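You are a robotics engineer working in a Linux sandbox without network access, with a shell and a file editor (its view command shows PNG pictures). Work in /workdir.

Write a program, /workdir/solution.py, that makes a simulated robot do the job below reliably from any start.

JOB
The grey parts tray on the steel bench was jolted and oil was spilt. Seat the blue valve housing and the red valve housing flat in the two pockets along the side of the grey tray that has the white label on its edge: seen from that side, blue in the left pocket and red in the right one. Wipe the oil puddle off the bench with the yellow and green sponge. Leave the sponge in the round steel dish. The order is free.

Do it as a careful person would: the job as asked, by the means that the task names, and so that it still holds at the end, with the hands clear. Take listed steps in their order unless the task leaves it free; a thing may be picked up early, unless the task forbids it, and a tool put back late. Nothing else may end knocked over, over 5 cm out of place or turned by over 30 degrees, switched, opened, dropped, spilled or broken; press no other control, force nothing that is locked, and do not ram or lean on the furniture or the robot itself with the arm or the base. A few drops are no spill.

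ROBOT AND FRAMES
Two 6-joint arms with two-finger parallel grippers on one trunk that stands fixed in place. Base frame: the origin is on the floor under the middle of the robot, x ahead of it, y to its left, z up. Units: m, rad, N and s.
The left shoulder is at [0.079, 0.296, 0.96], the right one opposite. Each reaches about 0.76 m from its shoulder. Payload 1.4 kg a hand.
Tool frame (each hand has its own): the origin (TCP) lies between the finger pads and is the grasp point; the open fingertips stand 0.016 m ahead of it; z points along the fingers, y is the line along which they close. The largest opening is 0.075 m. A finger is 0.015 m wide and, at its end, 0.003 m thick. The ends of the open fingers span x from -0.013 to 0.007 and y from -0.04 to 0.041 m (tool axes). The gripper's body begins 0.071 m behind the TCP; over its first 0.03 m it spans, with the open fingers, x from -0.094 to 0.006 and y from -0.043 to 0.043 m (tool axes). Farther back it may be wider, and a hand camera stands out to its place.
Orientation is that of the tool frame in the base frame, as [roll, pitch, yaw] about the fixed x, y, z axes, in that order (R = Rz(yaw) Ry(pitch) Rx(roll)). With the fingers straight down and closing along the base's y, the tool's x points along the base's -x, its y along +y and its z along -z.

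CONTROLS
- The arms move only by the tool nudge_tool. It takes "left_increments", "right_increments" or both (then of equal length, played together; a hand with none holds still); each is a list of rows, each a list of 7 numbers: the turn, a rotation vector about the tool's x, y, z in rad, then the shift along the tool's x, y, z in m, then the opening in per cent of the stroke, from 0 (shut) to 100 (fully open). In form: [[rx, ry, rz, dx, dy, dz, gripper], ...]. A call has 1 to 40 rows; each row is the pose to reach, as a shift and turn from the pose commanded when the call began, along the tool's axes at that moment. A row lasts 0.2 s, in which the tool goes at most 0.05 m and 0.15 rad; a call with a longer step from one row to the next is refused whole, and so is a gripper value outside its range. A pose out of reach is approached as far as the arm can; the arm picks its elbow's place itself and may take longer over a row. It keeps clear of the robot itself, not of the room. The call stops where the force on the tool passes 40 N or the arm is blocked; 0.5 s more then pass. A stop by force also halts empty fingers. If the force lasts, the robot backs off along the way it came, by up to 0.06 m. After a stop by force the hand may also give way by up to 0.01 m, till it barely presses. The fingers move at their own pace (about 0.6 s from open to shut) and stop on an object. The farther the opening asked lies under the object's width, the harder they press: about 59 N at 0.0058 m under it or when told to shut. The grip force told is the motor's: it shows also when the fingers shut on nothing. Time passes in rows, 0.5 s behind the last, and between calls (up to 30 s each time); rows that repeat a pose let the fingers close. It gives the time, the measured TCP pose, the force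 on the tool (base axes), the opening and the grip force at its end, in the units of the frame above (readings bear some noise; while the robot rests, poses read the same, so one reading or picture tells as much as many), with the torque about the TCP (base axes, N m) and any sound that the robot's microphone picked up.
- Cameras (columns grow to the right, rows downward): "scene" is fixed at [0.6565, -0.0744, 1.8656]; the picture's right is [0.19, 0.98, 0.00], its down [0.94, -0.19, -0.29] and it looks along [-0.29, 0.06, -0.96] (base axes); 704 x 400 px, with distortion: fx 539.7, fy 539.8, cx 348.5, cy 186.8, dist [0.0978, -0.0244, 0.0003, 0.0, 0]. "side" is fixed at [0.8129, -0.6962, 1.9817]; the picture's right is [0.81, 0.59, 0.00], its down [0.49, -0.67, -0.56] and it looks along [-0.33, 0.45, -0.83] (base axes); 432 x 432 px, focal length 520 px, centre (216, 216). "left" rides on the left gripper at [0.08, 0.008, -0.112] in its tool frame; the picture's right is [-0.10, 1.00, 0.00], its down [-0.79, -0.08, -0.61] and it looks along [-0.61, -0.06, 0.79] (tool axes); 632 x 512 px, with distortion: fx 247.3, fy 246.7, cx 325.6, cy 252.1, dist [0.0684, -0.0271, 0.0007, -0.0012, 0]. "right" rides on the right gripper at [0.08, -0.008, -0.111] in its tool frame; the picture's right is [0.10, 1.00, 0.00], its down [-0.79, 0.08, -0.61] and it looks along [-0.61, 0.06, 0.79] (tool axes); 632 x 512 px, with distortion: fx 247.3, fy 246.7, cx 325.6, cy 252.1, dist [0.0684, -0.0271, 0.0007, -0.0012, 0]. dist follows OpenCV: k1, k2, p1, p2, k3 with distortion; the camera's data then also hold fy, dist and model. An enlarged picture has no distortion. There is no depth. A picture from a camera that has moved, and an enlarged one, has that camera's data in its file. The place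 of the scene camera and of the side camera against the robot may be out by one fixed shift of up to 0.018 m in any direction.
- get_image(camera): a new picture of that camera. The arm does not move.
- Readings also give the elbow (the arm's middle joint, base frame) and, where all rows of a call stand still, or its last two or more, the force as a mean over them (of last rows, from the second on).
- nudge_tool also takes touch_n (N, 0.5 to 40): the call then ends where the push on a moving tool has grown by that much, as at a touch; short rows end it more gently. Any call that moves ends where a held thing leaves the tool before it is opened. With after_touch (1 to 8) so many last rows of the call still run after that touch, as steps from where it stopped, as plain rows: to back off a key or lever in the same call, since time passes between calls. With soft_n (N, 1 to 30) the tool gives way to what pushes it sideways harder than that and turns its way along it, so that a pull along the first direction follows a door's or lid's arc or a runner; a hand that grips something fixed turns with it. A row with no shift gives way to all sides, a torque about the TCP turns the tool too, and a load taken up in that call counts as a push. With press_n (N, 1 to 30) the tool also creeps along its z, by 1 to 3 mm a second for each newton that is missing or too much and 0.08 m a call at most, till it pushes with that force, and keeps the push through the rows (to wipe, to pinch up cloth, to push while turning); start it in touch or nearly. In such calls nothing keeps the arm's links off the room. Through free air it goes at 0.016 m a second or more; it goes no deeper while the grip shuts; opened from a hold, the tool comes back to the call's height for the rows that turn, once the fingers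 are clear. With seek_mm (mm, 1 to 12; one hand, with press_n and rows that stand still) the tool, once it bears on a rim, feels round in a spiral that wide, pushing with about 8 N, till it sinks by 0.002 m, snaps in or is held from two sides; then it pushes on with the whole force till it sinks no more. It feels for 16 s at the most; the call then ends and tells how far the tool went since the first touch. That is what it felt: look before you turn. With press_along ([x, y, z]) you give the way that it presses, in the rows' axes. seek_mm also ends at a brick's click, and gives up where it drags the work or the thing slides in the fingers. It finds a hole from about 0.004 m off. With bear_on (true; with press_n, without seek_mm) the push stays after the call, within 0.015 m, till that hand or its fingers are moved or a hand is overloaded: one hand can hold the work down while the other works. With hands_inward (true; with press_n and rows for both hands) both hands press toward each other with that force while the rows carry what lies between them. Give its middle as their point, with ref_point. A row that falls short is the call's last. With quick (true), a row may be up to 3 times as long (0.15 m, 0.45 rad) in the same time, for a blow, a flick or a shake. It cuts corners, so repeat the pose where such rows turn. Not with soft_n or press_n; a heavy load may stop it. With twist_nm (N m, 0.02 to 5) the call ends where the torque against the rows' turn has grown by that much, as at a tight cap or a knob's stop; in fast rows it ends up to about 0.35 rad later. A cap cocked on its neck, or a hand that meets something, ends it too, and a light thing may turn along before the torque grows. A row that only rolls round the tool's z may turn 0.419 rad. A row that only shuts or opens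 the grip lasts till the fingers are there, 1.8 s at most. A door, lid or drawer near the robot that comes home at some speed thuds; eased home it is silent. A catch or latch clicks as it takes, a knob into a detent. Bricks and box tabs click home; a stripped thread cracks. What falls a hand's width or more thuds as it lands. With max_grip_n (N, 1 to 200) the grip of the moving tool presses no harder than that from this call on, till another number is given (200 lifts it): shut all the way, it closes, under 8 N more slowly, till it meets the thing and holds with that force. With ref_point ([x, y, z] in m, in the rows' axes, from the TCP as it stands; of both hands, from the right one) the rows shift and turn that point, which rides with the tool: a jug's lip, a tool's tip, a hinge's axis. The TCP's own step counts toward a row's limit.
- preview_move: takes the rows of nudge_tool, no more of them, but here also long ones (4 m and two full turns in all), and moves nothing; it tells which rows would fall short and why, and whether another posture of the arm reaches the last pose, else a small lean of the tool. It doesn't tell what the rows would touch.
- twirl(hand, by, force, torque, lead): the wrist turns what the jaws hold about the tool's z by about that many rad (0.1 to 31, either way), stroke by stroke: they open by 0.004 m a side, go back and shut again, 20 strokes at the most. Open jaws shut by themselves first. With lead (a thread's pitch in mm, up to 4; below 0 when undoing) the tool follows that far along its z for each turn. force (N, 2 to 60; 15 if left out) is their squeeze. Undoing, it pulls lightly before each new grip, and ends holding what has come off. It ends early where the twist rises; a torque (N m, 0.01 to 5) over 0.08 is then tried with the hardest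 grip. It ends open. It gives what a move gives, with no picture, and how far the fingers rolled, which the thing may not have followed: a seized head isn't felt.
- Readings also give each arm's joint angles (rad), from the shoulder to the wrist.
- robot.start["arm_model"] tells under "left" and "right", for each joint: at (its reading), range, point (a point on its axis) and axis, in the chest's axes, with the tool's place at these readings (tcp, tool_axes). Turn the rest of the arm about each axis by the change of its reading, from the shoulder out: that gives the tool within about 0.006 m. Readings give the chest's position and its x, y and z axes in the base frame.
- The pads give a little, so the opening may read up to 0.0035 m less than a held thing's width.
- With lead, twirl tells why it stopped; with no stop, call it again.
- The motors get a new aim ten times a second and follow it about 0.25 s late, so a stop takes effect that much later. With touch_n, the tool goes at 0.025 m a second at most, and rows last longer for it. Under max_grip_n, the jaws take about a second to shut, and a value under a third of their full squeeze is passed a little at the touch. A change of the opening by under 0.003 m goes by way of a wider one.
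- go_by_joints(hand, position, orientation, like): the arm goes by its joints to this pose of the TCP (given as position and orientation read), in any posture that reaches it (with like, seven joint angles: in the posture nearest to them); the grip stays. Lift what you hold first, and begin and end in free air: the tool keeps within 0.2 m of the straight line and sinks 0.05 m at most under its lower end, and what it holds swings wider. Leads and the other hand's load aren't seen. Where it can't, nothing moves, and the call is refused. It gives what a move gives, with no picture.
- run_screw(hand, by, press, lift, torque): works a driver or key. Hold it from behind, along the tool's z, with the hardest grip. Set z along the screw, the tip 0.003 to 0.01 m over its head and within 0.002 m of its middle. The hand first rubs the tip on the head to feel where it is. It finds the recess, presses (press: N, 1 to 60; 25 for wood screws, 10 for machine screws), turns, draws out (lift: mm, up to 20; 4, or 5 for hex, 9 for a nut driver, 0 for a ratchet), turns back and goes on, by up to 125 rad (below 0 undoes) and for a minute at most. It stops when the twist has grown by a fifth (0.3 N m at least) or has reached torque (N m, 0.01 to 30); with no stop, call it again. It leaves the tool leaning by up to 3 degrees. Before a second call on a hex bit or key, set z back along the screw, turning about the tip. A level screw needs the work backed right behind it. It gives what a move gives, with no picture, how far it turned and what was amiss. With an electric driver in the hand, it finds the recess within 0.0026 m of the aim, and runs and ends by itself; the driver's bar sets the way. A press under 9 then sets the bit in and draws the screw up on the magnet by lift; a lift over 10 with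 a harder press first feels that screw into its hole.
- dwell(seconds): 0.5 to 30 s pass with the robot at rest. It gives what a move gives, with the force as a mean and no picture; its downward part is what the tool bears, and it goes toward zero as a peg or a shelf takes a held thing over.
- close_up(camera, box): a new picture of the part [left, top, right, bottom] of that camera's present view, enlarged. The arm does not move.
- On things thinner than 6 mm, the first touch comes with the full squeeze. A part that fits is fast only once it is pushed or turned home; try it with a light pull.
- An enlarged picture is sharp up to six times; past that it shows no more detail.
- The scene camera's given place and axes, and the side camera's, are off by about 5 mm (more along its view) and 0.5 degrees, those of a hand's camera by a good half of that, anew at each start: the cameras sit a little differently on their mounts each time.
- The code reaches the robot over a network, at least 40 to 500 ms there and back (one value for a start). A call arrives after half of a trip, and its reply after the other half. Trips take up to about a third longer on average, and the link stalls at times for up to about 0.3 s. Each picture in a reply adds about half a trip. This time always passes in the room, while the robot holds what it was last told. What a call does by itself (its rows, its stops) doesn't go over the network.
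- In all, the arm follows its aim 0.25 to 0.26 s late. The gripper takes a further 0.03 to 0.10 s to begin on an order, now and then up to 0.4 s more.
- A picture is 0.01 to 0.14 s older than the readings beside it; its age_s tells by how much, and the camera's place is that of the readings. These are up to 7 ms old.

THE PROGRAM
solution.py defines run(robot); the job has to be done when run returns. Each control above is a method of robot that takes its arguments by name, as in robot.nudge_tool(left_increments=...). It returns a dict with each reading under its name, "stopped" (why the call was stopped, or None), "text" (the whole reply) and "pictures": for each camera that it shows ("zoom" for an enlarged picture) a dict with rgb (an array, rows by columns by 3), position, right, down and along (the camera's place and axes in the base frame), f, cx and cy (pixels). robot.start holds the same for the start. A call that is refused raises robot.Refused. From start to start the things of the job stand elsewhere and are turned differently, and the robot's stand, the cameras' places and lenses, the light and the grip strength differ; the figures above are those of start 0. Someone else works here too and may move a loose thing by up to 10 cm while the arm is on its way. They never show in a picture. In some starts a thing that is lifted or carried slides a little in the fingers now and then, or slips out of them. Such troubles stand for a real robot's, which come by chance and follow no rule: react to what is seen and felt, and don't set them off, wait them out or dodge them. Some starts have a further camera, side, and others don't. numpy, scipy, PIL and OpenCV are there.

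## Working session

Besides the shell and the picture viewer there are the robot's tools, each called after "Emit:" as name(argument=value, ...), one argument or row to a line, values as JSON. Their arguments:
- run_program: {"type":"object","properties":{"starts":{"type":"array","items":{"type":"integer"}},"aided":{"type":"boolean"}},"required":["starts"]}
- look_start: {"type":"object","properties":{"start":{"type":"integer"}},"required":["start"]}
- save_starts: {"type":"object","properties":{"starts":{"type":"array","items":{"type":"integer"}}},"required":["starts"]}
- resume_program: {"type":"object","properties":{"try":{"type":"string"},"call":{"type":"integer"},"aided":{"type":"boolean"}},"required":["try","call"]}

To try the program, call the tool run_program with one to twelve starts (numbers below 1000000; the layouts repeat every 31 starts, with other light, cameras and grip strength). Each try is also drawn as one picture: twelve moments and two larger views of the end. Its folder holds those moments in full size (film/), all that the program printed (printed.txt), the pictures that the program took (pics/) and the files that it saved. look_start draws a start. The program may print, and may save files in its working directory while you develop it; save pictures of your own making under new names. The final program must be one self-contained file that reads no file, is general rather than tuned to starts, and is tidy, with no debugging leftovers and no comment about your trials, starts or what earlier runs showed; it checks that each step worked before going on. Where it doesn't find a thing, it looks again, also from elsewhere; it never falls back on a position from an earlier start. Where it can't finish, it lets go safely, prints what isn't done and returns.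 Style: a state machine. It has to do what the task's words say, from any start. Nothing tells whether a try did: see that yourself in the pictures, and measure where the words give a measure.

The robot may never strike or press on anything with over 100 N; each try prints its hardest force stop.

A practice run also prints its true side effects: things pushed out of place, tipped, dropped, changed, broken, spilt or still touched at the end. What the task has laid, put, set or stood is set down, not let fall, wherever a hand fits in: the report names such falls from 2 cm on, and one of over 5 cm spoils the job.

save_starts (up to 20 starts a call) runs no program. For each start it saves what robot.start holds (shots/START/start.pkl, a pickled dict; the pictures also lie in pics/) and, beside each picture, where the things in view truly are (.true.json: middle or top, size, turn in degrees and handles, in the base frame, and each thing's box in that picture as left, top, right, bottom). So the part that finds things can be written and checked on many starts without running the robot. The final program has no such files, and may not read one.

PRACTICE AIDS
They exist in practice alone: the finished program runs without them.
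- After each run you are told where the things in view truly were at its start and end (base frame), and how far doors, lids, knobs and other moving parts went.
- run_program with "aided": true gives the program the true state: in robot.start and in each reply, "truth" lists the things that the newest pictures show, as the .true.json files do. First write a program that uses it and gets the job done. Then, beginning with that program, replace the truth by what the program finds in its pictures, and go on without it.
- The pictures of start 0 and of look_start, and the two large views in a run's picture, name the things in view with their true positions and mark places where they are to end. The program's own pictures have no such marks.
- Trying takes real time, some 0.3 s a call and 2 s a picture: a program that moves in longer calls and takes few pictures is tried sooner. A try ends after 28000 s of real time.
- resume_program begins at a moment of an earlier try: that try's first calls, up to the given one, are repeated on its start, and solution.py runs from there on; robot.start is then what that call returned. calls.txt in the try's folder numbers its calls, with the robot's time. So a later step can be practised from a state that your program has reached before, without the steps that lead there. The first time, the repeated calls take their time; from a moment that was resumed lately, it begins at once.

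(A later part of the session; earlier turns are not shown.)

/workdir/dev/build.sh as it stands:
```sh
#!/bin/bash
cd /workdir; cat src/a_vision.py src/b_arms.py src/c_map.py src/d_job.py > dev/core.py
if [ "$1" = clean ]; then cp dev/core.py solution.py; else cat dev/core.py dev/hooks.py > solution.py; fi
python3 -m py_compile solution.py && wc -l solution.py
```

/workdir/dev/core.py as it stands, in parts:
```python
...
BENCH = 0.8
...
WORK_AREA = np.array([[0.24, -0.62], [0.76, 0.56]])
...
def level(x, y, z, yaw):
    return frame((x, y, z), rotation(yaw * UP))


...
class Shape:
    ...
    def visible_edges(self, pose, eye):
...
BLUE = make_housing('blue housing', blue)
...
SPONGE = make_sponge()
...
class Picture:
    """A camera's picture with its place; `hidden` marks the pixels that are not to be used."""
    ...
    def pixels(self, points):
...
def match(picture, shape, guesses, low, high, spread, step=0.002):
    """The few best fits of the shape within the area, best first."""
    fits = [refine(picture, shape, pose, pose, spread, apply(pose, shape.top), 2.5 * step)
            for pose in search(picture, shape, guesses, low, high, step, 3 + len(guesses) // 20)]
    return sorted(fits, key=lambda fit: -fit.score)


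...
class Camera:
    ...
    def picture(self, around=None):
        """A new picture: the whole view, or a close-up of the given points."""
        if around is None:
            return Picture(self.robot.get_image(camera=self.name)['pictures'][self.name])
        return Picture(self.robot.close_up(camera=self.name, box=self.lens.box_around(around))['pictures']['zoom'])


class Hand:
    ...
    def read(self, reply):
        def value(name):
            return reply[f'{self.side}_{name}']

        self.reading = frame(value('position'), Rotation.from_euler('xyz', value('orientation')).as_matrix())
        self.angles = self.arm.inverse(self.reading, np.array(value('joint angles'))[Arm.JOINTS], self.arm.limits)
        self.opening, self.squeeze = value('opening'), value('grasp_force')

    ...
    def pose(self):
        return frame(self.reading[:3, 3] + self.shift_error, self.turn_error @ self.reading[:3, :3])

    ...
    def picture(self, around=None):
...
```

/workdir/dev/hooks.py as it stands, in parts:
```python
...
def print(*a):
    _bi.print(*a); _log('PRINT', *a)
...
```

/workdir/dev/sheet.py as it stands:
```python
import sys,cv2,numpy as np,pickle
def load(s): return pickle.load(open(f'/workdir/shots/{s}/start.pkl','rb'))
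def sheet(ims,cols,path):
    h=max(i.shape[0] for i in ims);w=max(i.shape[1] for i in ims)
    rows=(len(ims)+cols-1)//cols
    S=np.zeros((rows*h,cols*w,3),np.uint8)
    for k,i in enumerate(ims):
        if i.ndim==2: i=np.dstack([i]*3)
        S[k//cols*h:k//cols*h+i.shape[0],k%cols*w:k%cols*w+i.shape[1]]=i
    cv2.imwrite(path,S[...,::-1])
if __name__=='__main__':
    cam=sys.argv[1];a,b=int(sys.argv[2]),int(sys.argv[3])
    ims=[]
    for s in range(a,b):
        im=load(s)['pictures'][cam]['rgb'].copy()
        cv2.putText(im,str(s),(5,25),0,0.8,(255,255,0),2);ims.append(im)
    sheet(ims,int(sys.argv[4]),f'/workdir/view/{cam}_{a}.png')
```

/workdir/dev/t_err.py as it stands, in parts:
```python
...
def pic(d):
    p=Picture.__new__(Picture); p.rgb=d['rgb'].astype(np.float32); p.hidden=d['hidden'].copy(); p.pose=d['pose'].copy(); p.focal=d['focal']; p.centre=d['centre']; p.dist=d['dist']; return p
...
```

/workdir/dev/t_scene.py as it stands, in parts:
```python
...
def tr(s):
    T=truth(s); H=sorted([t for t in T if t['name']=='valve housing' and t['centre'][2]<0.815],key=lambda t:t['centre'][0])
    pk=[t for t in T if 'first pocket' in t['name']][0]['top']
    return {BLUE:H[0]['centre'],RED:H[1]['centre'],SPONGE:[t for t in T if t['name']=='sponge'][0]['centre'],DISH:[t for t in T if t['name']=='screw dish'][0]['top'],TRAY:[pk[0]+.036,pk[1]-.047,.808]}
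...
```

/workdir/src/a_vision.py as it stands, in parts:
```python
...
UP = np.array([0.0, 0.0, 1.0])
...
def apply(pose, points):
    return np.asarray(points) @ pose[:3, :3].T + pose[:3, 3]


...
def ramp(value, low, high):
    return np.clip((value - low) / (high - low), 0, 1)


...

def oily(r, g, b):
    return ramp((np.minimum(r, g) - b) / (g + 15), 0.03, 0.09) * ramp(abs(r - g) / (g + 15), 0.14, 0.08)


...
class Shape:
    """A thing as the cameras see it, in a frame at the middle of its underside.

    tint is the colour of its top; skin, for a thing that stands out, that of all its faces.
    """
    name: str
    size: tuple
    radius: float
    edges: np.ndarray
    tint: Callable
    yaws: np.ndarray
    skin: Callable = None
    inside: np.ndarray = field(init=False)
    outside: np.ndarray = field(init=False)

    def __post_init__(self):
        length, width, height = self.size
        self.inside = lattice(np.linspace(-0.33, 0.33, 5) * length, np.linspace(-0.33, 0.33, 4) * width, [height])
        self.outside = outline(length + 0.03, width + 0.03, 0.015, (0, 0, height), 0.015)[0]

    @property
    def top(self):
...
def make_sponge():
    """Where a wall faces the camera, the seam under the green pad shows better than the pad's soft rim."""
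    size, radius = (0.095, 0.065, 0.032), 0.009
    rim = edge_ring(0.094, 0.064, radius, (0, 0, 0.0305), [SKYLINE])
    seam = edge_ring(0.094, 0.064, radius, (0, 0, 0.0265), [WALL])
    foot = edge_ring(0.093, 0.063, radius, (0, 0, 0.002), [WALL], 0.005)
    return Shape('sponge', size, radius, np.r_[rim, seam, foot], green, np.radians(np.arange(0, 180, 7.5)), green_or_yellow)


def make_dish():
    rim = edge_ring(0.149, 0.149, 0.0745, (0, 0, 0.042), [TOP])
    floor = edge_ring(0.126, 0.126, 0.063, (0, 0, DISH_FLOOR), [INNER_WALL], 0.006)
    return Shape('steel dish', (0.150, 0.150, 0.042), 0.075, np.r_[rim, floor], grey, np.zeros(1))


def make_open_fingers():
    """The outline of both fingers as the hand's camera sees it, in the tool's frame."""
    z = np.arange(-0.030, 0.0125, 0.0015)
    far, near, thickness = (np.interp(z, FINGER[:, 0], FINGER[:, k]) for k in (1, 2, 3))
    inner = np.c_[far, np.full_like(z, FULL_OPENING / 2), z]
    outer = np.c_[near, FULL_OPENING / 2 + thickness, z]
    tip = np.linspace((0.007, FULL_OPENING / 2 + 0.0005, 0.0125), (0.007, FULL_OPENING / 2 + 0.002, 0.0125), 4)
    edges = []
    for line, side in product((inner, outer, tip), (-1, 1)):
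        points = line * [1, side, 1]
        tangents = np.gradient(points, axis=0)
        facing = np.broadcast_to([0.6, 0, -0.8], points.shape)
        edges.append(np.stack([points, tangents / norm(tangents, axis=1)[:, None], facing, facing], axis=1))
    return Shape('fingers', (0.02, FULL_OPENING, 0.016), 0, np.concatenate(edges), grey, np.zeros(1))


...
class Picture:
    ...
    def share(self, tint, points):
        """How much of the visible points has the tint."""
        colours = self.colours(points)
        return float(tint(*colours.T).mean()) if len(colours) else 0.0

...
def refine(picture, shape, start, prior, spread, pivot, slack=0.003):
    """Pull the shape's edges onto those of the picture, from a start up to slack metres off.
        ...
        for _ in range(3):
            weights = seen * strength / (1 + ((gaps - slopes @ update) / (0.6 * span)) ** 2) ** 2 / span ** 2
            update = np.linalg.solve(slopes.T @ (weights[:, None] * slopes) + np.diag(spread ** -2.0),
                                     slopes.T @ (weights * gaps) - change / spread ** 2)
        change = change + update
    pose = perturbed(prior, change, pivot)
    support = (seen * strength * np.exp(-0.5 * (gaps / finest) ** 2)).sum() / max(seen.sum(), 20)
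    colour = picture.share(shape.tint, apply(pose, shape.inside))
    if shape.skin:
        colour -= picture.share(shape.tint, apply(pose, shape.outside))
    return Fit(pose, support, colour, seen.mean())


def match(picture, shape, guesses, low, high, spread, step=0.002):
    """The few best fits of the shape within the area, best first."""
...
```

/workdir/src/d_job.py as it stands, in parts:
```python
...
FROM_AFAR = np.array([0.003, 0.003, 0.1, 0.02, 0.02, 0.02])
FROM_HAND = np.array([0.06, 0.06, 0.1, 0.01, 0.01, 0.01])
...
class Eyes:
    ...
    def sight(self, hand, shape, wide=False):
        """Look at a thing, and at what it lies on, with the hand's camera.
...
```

View /workdir/view/bshow.png

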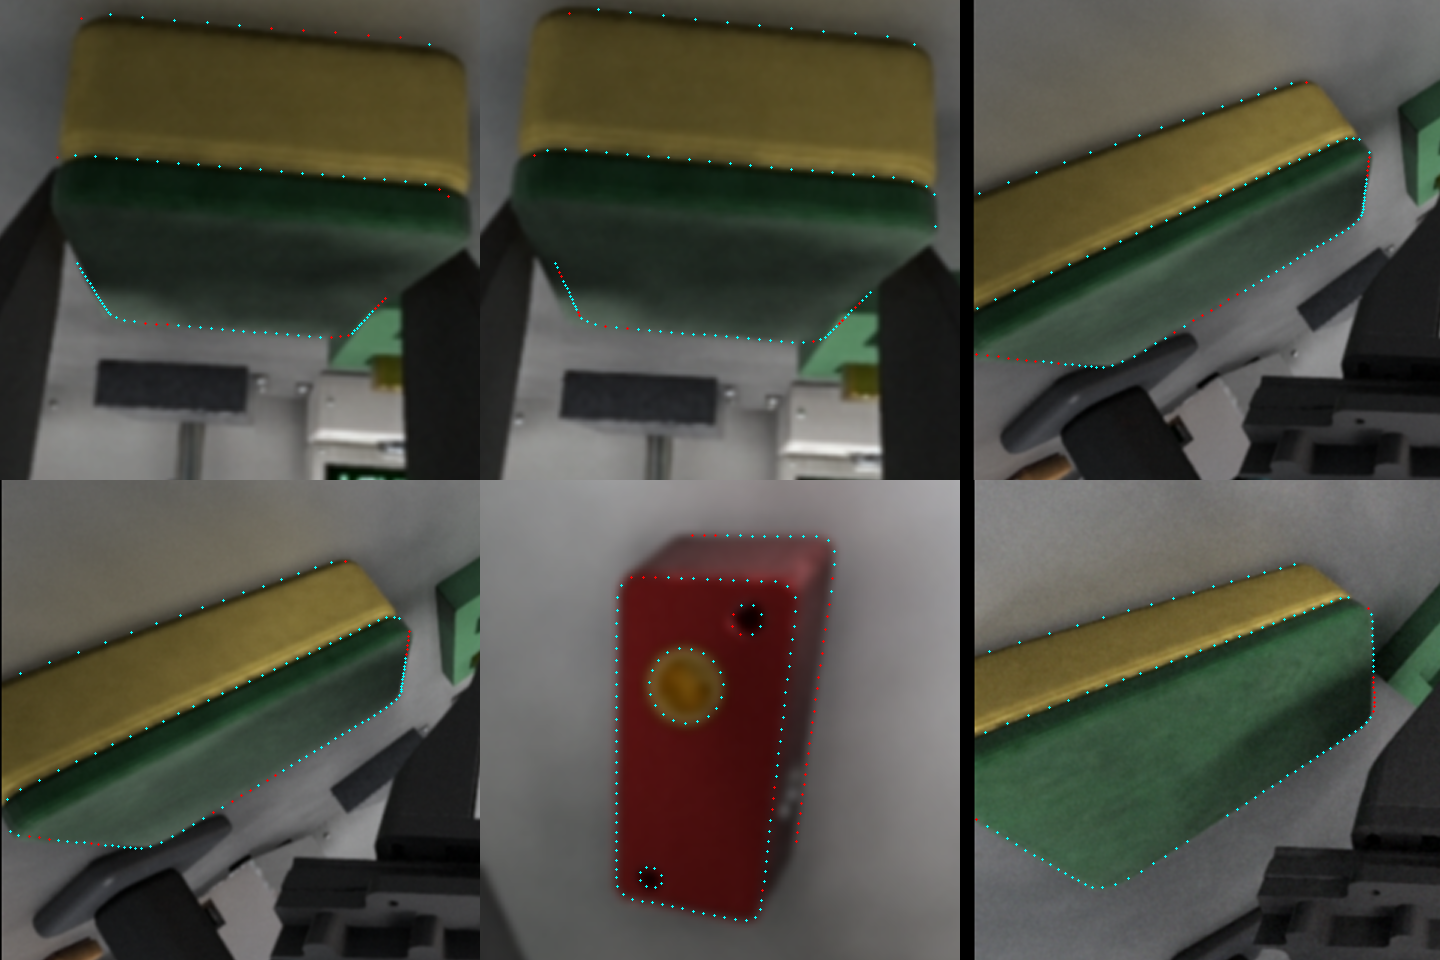

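```bash
cd /workdir/dev; cat t_scene.py; (python3 t_scene.py 0 20 scene > /tmp/s1.txt & python3 t_scene.py 20 40 scene > /tmp/s2.txt; wait); cat /tmp/s1.txt /tmp/s2.txt | cut -c1-220
```

```text
import sys,time; sys.path[:0]=['/workdir/dev','/workdir/src']
from core import *
from sheet import load,sheet; from truth import truth
np.set_printoptions(precision=3,suppress=True,linewidth=200)
def tr(s):
    T=truth(s); H=sorted([t for t in T if t['name']=='valve housing' and t['centre'][2]<0.815],key=lambda t:t['centre'][0])
    pk=[t for t in T if 'first pocket' in t['name']][0]['top']
    return {BLUE:H[0]['centre'],RED:H[1]['centre'],SPONGE:[t for t in T if t['name']=='sponge'][0]['centre'],DISH:[t for t in T if t['name']=='screw dish'][0]['top'],TRAY:[pk[0]+.036,pk[1]-.047,.808]}
if __name__=='__main__':
  cam=sys.argv[3]
  for s in range(int(sys.argv[1]),int(sys.argv[2])):
    p=Picture(load(s)['pictures'][cam]); o=[]; t0=time.time()
    for sh,c in tr(s).items():
        G=[level(0.5,0,BENCH,y) for y in sh.yaws]
        C=search(p,sh,G,*WORK_AREA,0.002,3)
        F=[refine(p,sh,c_,c_,np.array([.003,.003,.1,.01,.01,.01]),c_[:3,3]) for c_ in C]
        f=max(F,key=lambda f:f.score); e=(f.pose[:3,3]-[*c[:2],BENCH])*1000
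        o.append(f"{sh.name[:4]} {e.round(0).astype(int)} s{f.support:.2f} c{f.colour:.2f}{' !!!' if np.linalg.norm(e[:2])>32 else ''}")
    print(s,' | '.join(o),round(time.time()-t0,1),flush=True)
0 blue [-25 -10  -4] s0.85 c0.92 | red  [-22 -11  -1] s0.89 c0.93 | spon [-18 -14  21] s0.91 c1.00 | stee [-19 -15   6] s0.90 c1.00 | grey [-22 -12   6] s0.91 c1.00 2.8
1 blue [-11  10  -3] s0.92 c0.94 | red  [-9  9 -1] s0.88 c0.90 | spon [-9  9  3] s0.92 c1.00 | stee [-8  6 -2] s0.93 c1.00 | grey [-9 10  5] s0.90 c0.98 2.6
2 blue [10 14 -1] s0.90 c0.95 | red  [12 13  2] s0.88 c0.91 | spon [13 13 14] s0.98 c1.00 | stee [12  8 -1] s0.89 c1.00 | grey [12 12 11] s0.80 c1.00 2.3
3 blue [ 4 14 -5] s0.94 c0.88 | red  [ 6 11 10] s0.92 c0.91 | spon [ 7 11 11] s0.82 c1.00 | stee [10  9  8] s0.92 c1.00 | grey [ 4 11 12] s0.77 c1.00 2.3
4 blue [-17 -12  -8] s0.85 c0.95 | red  [-15 -13   4] s0.92 c0.95 | spon [-15  -8  12] s0.94 c1.00 | stee [-21 -14 -11] s0.88 c1.00 | grey [-15 -14  -6] s0.86 c0.98 2.8
5 blue [10 -2 -3] s0.85 c0.95 | red  [10 -4 -1] s0.78 c0.95 | spon [11 -5  7] s0.83 c1.00 | stee [ 9 -5 -2] s0.93 c1.00 | grey [11 -3 -1] s0.87 c1.00 2.8
6 blue [  1 -16  -1] s0.66 c0.88 | red  [  2 -15  -2] s0.83 c0.92 | spon [  3 -19  17] s0.84 c1.00 | stee [  2 -17   2] s0.97 c1.00 | grey [  1 -15   0] s0.84 c1.00 2.8
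7 blue [-9  3 -6] s0.90 c0.94 | red  [-6  1  6] s0.93 c0.93 | spon [-6  3 11] s0.74 c1.00 | stee [-10   1  -1] s0.93 c1.00 | grey [-7  4 -4] s0.86 c1.00 2.6
8 blue [ 4  2 -5] s0.85 c0.79 | red  [ 6 -1 -5] s0.93 c0.93 | spon [ 9  5 16] s0.87 c1.00 | stee [-3 -2 -6] s0.94 c0.99 | grey [ 9 -1  8] s0.89 c0.97 2.9
9 blue [-1 -1 -3] s0.87 c0.95 | red  [ 1  0 -1] s0.82 c0.93 | spon [ 0 -1  9] s0.93 c1.00 | stee [ 3 -2 -2] s0.88 c1.00 | grey [-1  0  0] s0.87 c1.00 3.0
10 blue [16  8  2] s0.88 c0.94 | red  [16  8 -2] s0.88 c0.92 | spon [16  8  1] s0.99 c1.00 | stee [16  6 -4] s0.82 c1.00 | grey [16  8  6] s0.78 c1.00 3.0
11 blue [-22  12  -2] s0.86 c0.92 | red  [-21  13   1] s0.91 c0.95 | spon [-17   9  13] s0.89 c1.00 | stee [-15   8   4] s0.94 c1.00 | grey [-21   9  12] s0.92 c1.00 2.9
12 blue [ 1 10 -7] s0.79 c0.93 | red  [3 9 0] s0.79 c0.93 | spon [ 4  6 19] s0.92 c1.00 | stee [6 6 0] s0.95 c1.00 | grey [1 8 2] s0.89 c1.00 2.5
13 blue [ 3 17 -2] s0.78 c0.92 | red  [ 5 16  0] s0.89 c0.93 | spon [ 3 16  0] s0.77 c1.00 | stee [ 5 11  5] s0.94 c1.00 | grey [ 3 12 11] s0.89 c1.00 2.4
14 blue [11 -1 -4] s0.85 c0.92 | red  [14 -3 -2] s0.91 c0.95 | spon [13 -7  4] s0.92 c1.00 | stee [11 -8  5] s0.88 c1.00 | grey [16 -5 10] s0.88 c1.00 2.2
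15 blue [0 8 3] s0.87 c0.95 | red  [ 2 10 -1] s0.83 c0.94 | spon [ 3  4 20] s0.85 c1.00 | stee [1 5 9] s0.95 c1.00 | grey [ 1  7 10] s0.92 c1.00 2.3
16 blue [ 2  6 -2] s0.79 c0.95 | red  [3 5 0] s0.81 c0.94 | spon [ 2  2 12] s0.87 c1.00 | stee [ 2 -1  7] s0.91 c1.00 | grey [ 1  3 14] s0.86 c1.00 3.1
17 blue [10 -5  0] s0.91 c0.95 | red  [ 9 -5  2] s0.90 c0.93 | spon [10 -5  4] s0.99 c1.00 | stee [ 11 -10 -12] s0.85 c1.00 | grey [ 9 -5  6] s0.86 c1.00 3.1
18 blue [ 323 -709   -2] s0.63 c0.73 !!! | red  [-8  6  0] s0.91 c0.93 | spon [-6  4  1] s0.86 c1.00 | stee [ 0  2 -3] s0.92 c1.00 | grey [-10   5   4] s0.91 c1.00 2.8
19 blue [ -3 -23   9] s0.90 c0.95 | red  [ -3 -22   0] s0.92 c0.90 | spon [ -2 -22  14] s0.97 c1.00 | stee [ -3 -25   6] s0.85 c1.00 | grey [ -4 -21   0] s0.83 c1.00 3.2
20 blue [-5 -3  1] s0.85 c0.96 | red  [-4 -3  1] s0.87 c0.92 | spon [-3 -3  9] s0.99 c1.00 | stee [-1 -4 -2] s0.88 c1.00 | grey [-5 -4  5] s0.78 c1.00 3.2
21 blue [14 15 -1] s0.77 c0.85 | red  [16 15 -3] s0.80 c0.95 | spon [17  6 15] s0.77 c1.00 | stee [15  7 12] s0.94 c1.00 | grey [16 10 13] s0.84 c1.00 2.9
22 blue [11 -4  1] s0.78 c0.95 | red  [13 -2 -5] s0.85 c0.94 | spon [11 -5  9] s0.85 c1.00 | stee [11 -5 -2] s0.95 c0.98 | grey [12 -3 -1] s0.89 c1.00 2.7
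23 blue [-9  0  1] s0.78 c0.95 | red  [-10   0  -2] s0.91 c0.95 | spon [-9  2 10] s0.81 c1.00 | stee [-13  -2   6] s0.92 c1.00 | grey [-7  1  8] s0.90 c1.00 2.4
24 blue [-19   4   2] s0.74 c0.95 | red  [-18   5  -1] s0.80 c0.93 | spon [-19  -1  15] s0.78 c1.00 | stee [-19  -2  13] s0.95 c1.00 | grey [-18   0  15] s0.85 c1.00 3.2
25 blue [-14  21   0] s0.78 c0.94 | red  [-13  23   0] s0.91 c0.94 | spon [-11  20  13] s0.86 c1.00 | stee [-12  19  -4] s0.95 c1.00 | grey [-14  22   6] s0.88 c1.00 2.8
26 blue [-5  2  0] s0.86 c1.00 | red  [-5  3 -1] s0.88 c0.95 | spon [-5  3  6] s0.98 c1.00 | stee [-3 -2 -5] s0.91 c1.00 | grey [-6  3  2] s0.86 c1.00 2.3
27 blue [-22  -4  -3] s0.87 c0.93 | red  [-19  -5   7] s0.87 c0.94 | spon [-20  -5   8] s0.91 c1.00 | stee [-19  -7   7] s0.90 c1.00 | grey [-20  -5   9] s0.84 c0.99 2.6
28 blue [ 6 12 -7] s0.80 c0.94 | red  [ 7 10  0] s0.82 c0.94 | spon [ 7  9 11] s0.92 c1.00 | stee [ 5 10 -1] s0.91 c1.00 | grey [ 8 11  1] s0.92 c1.00 2.8
29 blue [-4  4 -2] s0.89 c0.87 | red  [-3  2  5] s0.88 c0.94 | spon [-4  4  1] s0.87 c1.00 | stee [-5  2  5] s0.93 c1.00 | grey [-3  2  7] s0.84 c1.00 2.9
30 blue [ 1  5 -4] s0.91 c0.95 | red  [ 2  5 -4] s0.92 c0.95 | spon [ 5  5 19] s0.99 c1.00 | stee [5 2 5] s0.85 c0.99 | grey [2 5 3] s0.92 c1.00 3.0
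31 blue [-11  22  -2] s0.80 c1.00 | red  [-10  21  -1] s0.76 c0.98 | spon [-10  17   7] s0.68 c1.00 | stee [-9 17 -8] s0.98 c1.00 | grey [-11  16  11] s0.85 c1.00 2.8
32 blue [-2  3 -3] s0.91 c0.94 | red  [-2  0  3] s0.83 c0.91 | spon [-4 -1 11] s0.88 c1.00 | stee [-6 -2  2] s0.87 c1.00 | grey [-1  1  8] s0.83 c1.00 2.6
33 blue [ 3  2 -6] s0.89 c0.95 | red  [ 4  2 -5] s0.91 c0.94 | spon [ 2  3 -8] s0.84 c1.00 | stee [ 0  2 -8] s0.88 c1.00 | grey [  2   5 -13] s0.92 c1.00 2.4
34 blue [-8  8 -3] s0.85 c0.95 | red  [-9  5  4] s0.88 c0.94 | spon [259  22  -3] s0.68 c0.70 !!! | stee [-10   8 -10] s0.95 c1.00 | grey [-8  8 -5] s0.89 c1.00 2.2
35 blue [  1 -10   5] s0.86 c0.95 | red  [ 1 -8 -4] s0.77 c0.92 | spon [ 0 -8  9] s0.99 c1.00 | stee [ 1 -9 -1] s0.91 c1.00 | grey [ 1 -7 -8] s0.83 c1.00 2.4
36 blue [ 0 11 -3] s0.85 c0.90 | red  [ 2 10 -6] s0.89 c0.90 | spon [-4 10 18] s0.98 c1.00 | stee [-1  7 -5] s0.75 c1.00 | grey [ 0 10  4] s0.85 c1.00 3.2
37 blue [-1  7  2] s0.57 c0.80 | red  [-3  7 -1] s0.87 c0.93 | spon [-2  7  9] s0.98 c1.00 | stee [-5  6 -7] s0.87 c1.00 | grey [-2  8  1] s0.86 c1.00 3.3
38 blue [ -5 -12   1] s0.88 c0.95 | red  [ -4 -13   3] s0.90 c0.93 | spon [ -2 -11   9] s0.79 c1.00 | stee [ -9 -15   8] s0.91 c1.00 | grey [ -3 -11   3] s0.81 c1.00 3.3
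39 blue [-11   8  -1] s0.87 c0.93 | red  [-10   7  -4] s0.91 c0.92 | spon [-6  9 19] s0.95 c1.00 | stee [-12   4  -4] s0.94 c1.00 | grey [-9  6  7] s0.84 c0.98 3.2
```

```bash
cd /workdir/dev; cat > t34.py <<'E'
from t_scene import *
s=int(sys.argv[1]); p=Picture(load(s)['pictures']['scene']); sh={'s':SPONGE,'b':BLUE}[sys.argv[2]]
G=[level(0.5,0,BENCH,y) for y in sh.yaws]
F=match(p,sh,G,*WORK_AREA,FROM_AFAR); im=np.clip(p.rgb,0,255).astype(np.uint8); im=cv2.resize(im,None,fx=2,fy=2,interpolation=cv2.INTER_CUBIC)
for f in F:
    print(f.pose[:3,3],f.support,f.colour)
    for u in p.pixels(sh.visible_edges(f.pose,p.eye)[0]): cv2.circle(im,(int(2*u[0]+1),int(2*u[1]+1)),1,(255,0,255),-1)
print(tr(s)[sh]); cv2.imwrite('/workdir/view/t34.png',im[...,::-1])
E
python3 t34.py 34 s
```

```text
[0.623 0.092 0.786] 0.7072448128110593 0.7037037014961243
[0.623 0.092 0.787] 0.6986754245239365 0.7037037014961243
[0.356 0.073 0.817] 0.6551374880278965 0.6952049732208252
[0.356 0.074 0.812] 0.6407144449563428 0.6937164664268494
[0.363, 0.069, 0.816]
```

View /workdir/view/t34.png

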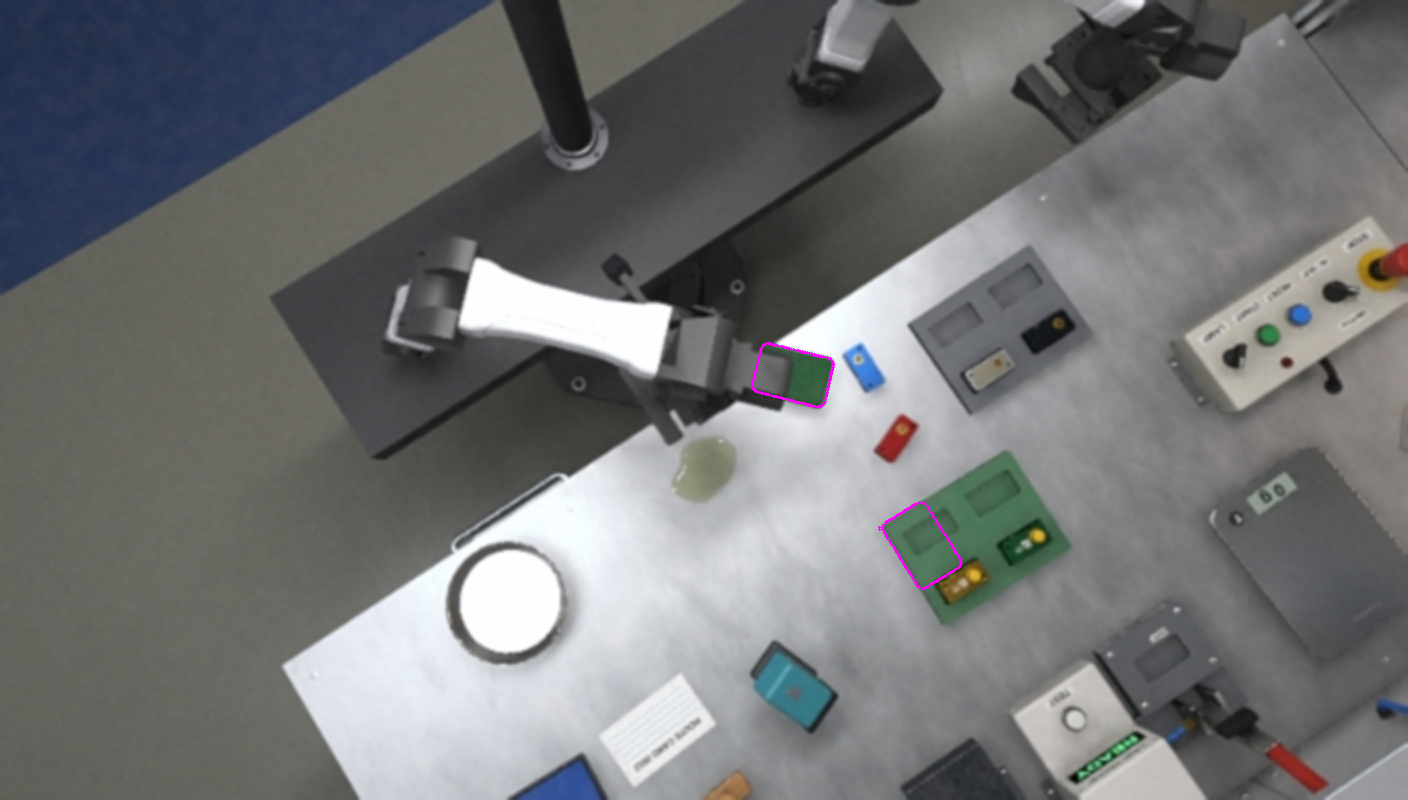

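```bash
cd /workdir; grep -h 'fit .* 0.01 ' runs/01[123]*/log.txt | sed -e 's/^.*fit //' -e 's/ v[0-9.]* .*//' | awk '{k=$1; n[k]++; s=$(NF-1); c=$NF; print k, $(NF-2), s, c}' | sort | awk '{a[$1]=a[$1] " " ($2=="OK"?"":"!") substr($3,2) "/" substr($4,2)} END{for(k in a) print k, a[k]}'
```

```text
red  0.80/0.90 0.89/0.90 0.89/0.90 0.91/0.90 0.92/0.90 0.92/0.90 0.92/0.90 0.92/0.90 0.94/0.91 0.95/0.90 0.95/0.93 0.96/0.90 0.96/0.90 0.96/0.90 0.96/0.91 0.96/0.93 0.96/0.93
grey  0.93/0.98 0.95/0.98 0.95/0.99 0.95/1.00 0.95/1.00 0.95/1.00 0.96/0.98 0.97/1.00 0.97/1.00 0.98/0.98 0.98/0.98 0.98/0.99 0.98/1.00 0.98/1.00 0.98/1.00 0.98/1.00
steel  !0.37/1.00 !0.38/1.00 !0.92/0.27 !0.92/0.30 0.89/0.98 0.90/0.98 0.90/0.98 0.91/0.43 0.91/1.00 0.93/1.00 0.93/1.00 0.94/1.00 0.94/1.00 0.95/1.00 0.96/1.00 0.96/1.00 0.96/1.00 0.97/1.00 0.97/1.00 0.97/1.00 0.97/1.00
sponge  0.55/0.70 0.56/0.75 0.74/1.00 0.77/1.00 0.82/1.00 0.82/1.00 0.83/1.00 0.85/1.00 0.85/1.00 0.86/1.00 0.87/1.00 0.87/1.00 0.87/1.00 0.88/1.00 0.89/1.00 0.89/1.00 0.89/1.00 0.89/1.00 0.93/0.98 0.93/1.00 0.93/1.00 0.93/1.00 0.93/1.00 0.93/1.00 0.93/1.00 0.94/1.00
blue  !0.15/0.78 !0.15/0.81 !0.16/0.83 !0.17/0.77 !0.17/0.83 !0.18/0.77 !0.18/0.78 !0.18/0.78 !0.18/0.78 !0.18/0.83 !0.19/0.78 !0.19/0.80 !0.29/0.82 !0.30/0.78 !0.31/0.77 !0.36/0.78 0.89/0.90 0.90/0.91 0.91/0.91 0.91/0.91 0.92/0.94 0.92/0.95 0.93/0.90 0.93/0.95 0.93/0.95 0.93/0.95 0.93/0.95 0.94/0.87 0.94/0.90 0.94/0.94 0.94/0.95 0.94/0.95 0.95/0.90 0.96/0.90 0.96/0.90 0.96/0.92 0.97/0.91
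```

```bash
cd /workdir; grep 'fit steel' runs/01[23]*/log.txt | grep -v 'c1.00\|c0.9' | sed -e 's/runs.//; s/log.txt://' | cut -c1-120 | head -30
```

```text
013_start0/[117  179.5]    fit steel dish 0.015 OK  s0.92 c0.85 v0.42 (503.6,-421.1,799.9) yaw1.0 tilt0.3
013_start0/[127  194.4]    fit steel dish 0.02 OK  s0.92 c0.70 v1.00 (503.8,-422.3,805.0) yaw1.1 tilt0.0
013_start12/[119  192.1]    fit steel dish 0.02 OK  s0.98 c0.68 v1.00 (496.3,-345.0,799.0) yaw-1.3 tilt0.0
013_start18/[142  169.4]    fit steel dish 0.04 OK  s0.95 c0.74 v0.54 (488.8,-338.3,795.8) yaw-7.3 tilt1.4
013_start18/[144  170.7]    fit steel dish 0.015 OK  s0.92 c0.73 v0.46 (494.0,-336.3,800.2) yaw-7.1 tilt0.6
013_start18/[152  183.4]    fit steel dish 0.02 OK  s0.90 c0.52 v1.00 (494.0,-340.8,794.2) yaw-7.1 tilt0.0
013_start71/[130  184.1]    fit steel dish 0.04 OK  s0.93 c0.75 v0.53 (470.8,-390.4,797.0) yaw-4.3 tilt1.2
013_start71/[132  185.3]    fit steel dish 0.015 OK  s0.91 c0.67 v0.47 (471.8,-386.5,799.6) yaw-4.2 tilt1.4
013_start71/[140  198.0]    fit steel dish 0.02 OK  s0.98 c0.64 v1.00 (470.6,-388.4,804.3) yaw-3.4 tilt0.0
013_start76/[128  207.0]    fit steel dish 0.02 OK  s0.96 c0.72 v1.00 (455.1,-290.7,800.3) yaw-0.6 tilt0.0
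```

```bash
cd /workdir; python3 - <<'E'
p='src/a_vision.py'; s=open(p).read()
s=s.replace('''def oily(r, g, b):''','''def any_colour(r, g, b):
    return np.ones_like(r)


def oily(r, g, b):''')
s=s.replace("np.r_[rim, floor], grey, np.zeros(1))","np.r_[rim, floor], any_colour, np.zeros(1))")
s=s.replace("np.concatenate(edges), grey, np.zeros(1))","np.concatenate(edges), any_colour, np.zeros(1))")
s=s.replace('''    if shape.skin:
        colour -= picture.share(shape.tint, apply(pose, shape.outside))
    return Fit''','''    if shape.skin:
        colour -= picture.share(shape.tint, apply(pose, shape.outside))
    foot = seen & (local[:, 2] < 0.005)
    if shape.walls and foot.any():
        colour *= ramp(picture.share(shape.walls, apply(pose, local[foot] + 0.012 * UP)), 0.05, 0.3)
    return Fit''')
s=s.replace('''    tint is the colour of its top; skin, for a thing that stands out, that of all its faces.
''','''    tint is the colour of its top; skin, for a thing that stands out, that of all its faces;
    walls that of its sides, where it differs from the top's.
''')
s=s.replace('''    skin: Callable = None
''','''    skin: Callable = None
    walls: Callable = None
''')
s=s.replace("np.radians(np.arange(0, 180, 7.5)), green_or_yellow)","np.radians(np.arange(0, 180, 7.5)), green_or_yellow, yellow)")
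open(p,'w').write(s)
E
dev/build.sh; cd dev; python3 t34.py 34 s; (python3 t_scene.py 0 20 scene > /tmp/s1.txt & python3 t_scene.py 20 40 scene > /tmp/s2.txt; wait); cat /tmp/s1.txt /tmp/s2.txt | awk -F'|' '{print substr($1,1,2), $3, $4}' | sed -e 's/\[[^]]*\]//g; s/  */ /g' | tr '\n' ';'
```

```text
1701 solution.py
[0.356 0.073 0.817] 0.6551374880278965 0.6952049732208252
[0.356 0.074 0.812] 0.6407144449563428 0.6937164664268494
[0.623 0.092 0.786] 0.7072448128110593 0.0
[0.623 0.092 0.787] 0.6986754245239365 0.0
[0.363, 0.069, 0.816]
0 spon s0.91 c1.00 stee s0.90 c1.00 ;1 spon s0.92 c1.00 stee s0.93 c1.00 ;2 spon s0.98 c1.00 stee s0.89 c1.00 ;3 spon s0.82 c1.00 stee s0.92 c1.00 ;4 spon s0.94 c1.00 stee s0.88 c1.00 ;5 spon s0.83 c1.00 stee s0.93 c1.00 ;6 spon s0.84 c1.00 stee s0.97 c1.00 ;7 spon s0.74 c1.00 stee s0.93 c1.00 ;8 spon s0.87 c1.00 stee s0.94 c1.00 ;9 spon s0.93 c1.00 stee s0.88 c1.00 ;10 spon s0.99 c1.00 stee s0.82 c1.00 ;11 spon s0.89 c1.00 stee s0.94 c1.00 ;12 spon s0.92 c1.00 stee s0.95 c1.00 ;13 spon s0.77 c0.86 stee s0.94 c1.00 ;14 spon s0.92 c1.00 stee s0.88 c1.00 ;15 spon s0.85 c1.00 stee s0.95 c1.00 ;16 spon s0.87 c0.00 stee s0.91 c1.00 ;17 spon s0.99 c1.00 stee s0.85 c1.00 ;18 spon s0.86 c1.00 stee s0.92 c1.00 ;19 spon s0.97 c1.00 stee s0.85 c1.00 ;20 spon s0.99 c1.00 stee s0.88 c1.00 ;21 spon s0.77 c1.00 stee s0.94 c1.00 ;22 spon s0.85 c0.00 stee s0.95 c1.00 ;23 spon s0.81 c1.00 stee s0.92 c1.00 ;24 spon s0.78 c0.00 stee s0.95 c1.00 ;25 spon s0.86 c1.00 stee s0.95 c1.00 ;26 spon s0.98 c1.00 stee s0.91 c1.00 ;27 spon s0.72 c1.00 stee s0.90 c1.00 ;28 spon s0.92 c1.00 stee s0.91 c1.00 ;29 spon s0.87 c1.00 stee s0.93 c1.00 ;30 spon s0.99 c1.00 stee s0.85 c1.00 ;31 spon s0.68 c0.33 stee s0.98 c1.00 ;32 spon s0.88 c1.00 stee s0.87 c1.00 ;33 spon s0.84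 c1.00 stee s0.88 c1.00 ;34 spon s0.63 c0.70 stee s0.95 c1.00 ;35 spon s0.99 c1.00 stee s0.91 c1.00 ;36 spon s0.98 c1.00 stee s0.75 c1.00 ;37 spon s0.98 c1.00 stee s0.87 c1.00 ;38 spon s0.79 c1.00 stee s0.91 c1.00 ;39 spon s0.95 c1.00 stee s0.94 c1.00 ;
```

```bash
cd /workdir; python3 - <<'E'
p='src/a_vision.py'; s=open(p).read()
s=s.replace('''    foot = seen & (local[:, 2] < 0.005)
    if shape.walls and foot.any():
''','''    foot, sight = seen & (local[:, 2] < 0.005), picture.eye - pose[:3, 3]
    if shape.walls and foot.any() and sight[2] < 0.9 * norm(sight):
''')
open(p,'w').write(s)
E
dev/build.sh; cd dev; cat > t_wall.py <<'E'
from t_err import *
T=pickle.load(open('/workdir/dev/bench_truth.pkl','rb')); o=[]
for f,(pose,s,c,seen) in T.items():
    d=pickle.load(open(f,'rb'))
    if d['shape']!='sponge': continue
    g=refine(pic(d),SPONGE,pose,pose,FROM_HAND,pose[:3,3],0.001); o.append((round(g.colour/c,2),round(s,2),f[14:]))
print(sorted(o)[:6])
E
python3 t_wall.py; python3 t_scene.py 16 17 scene; python3 t_scene.py 22 25 scene
```

```text
1701 solution.py
[(np.float64(0.0), np.float64(0.5), '011_start12/w140_54.pkl'), (np.float64(0.94), np.float64(0.75), '011_start0/w126_63.pkl'), (np.float64(0.95), np.float64(0.75), '011_start0/w203_116.pkl'), (np.float64(0.99), np.float64(0.78), '011_start0/w182_101.pkl'), (np.float64(1.0), np.float64(0.5), '011_start30/w334_156.pkl'), (np.float64(1.0), np.float64(0.57), '011_start30/w402_192.pkl')]
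16 blue [ 2  6 -2] s0.79 c0.95 | red  [3 5 0] s0.81 c0.94 | spon [ 2  2 12] s0.87 c1.00 | stee [ 2 -1  7] s0.91 c1.00 | grey [ 1  3 14] s0.86 c1.00 2.6
22 blue [11 -4  1] s0.78 c0.95 | red  [13 -2 -5] s0.85 c0.94 | spon [11 -5  9] s0.85 c1.00 | stee [11 -5 -2] s0.95 c1.00 | grey [12 -3 -1] s0.89 c1.00 2.5
23 blue [-9  0  1] s0.78 c0.95 | red  [-10   0  -2] s0.91 c0.95 | spon [-9  2 10] s0.81 c1.00 | stee [-13  -2   6] s0.92 c1.00 | grey [-7  1  8] s0.90 c1.00 2.1
24 blue [-19   4   2] s0.74 c0.95 | red  [-18   5  -1] s0.80 c0.93 | spon [-19  -1  15] s0.78 c1.00 | stee [-19  -2  13] s0.95 c1.00 | grey [-18   0  15] s0.85 c1.00 2.0
```

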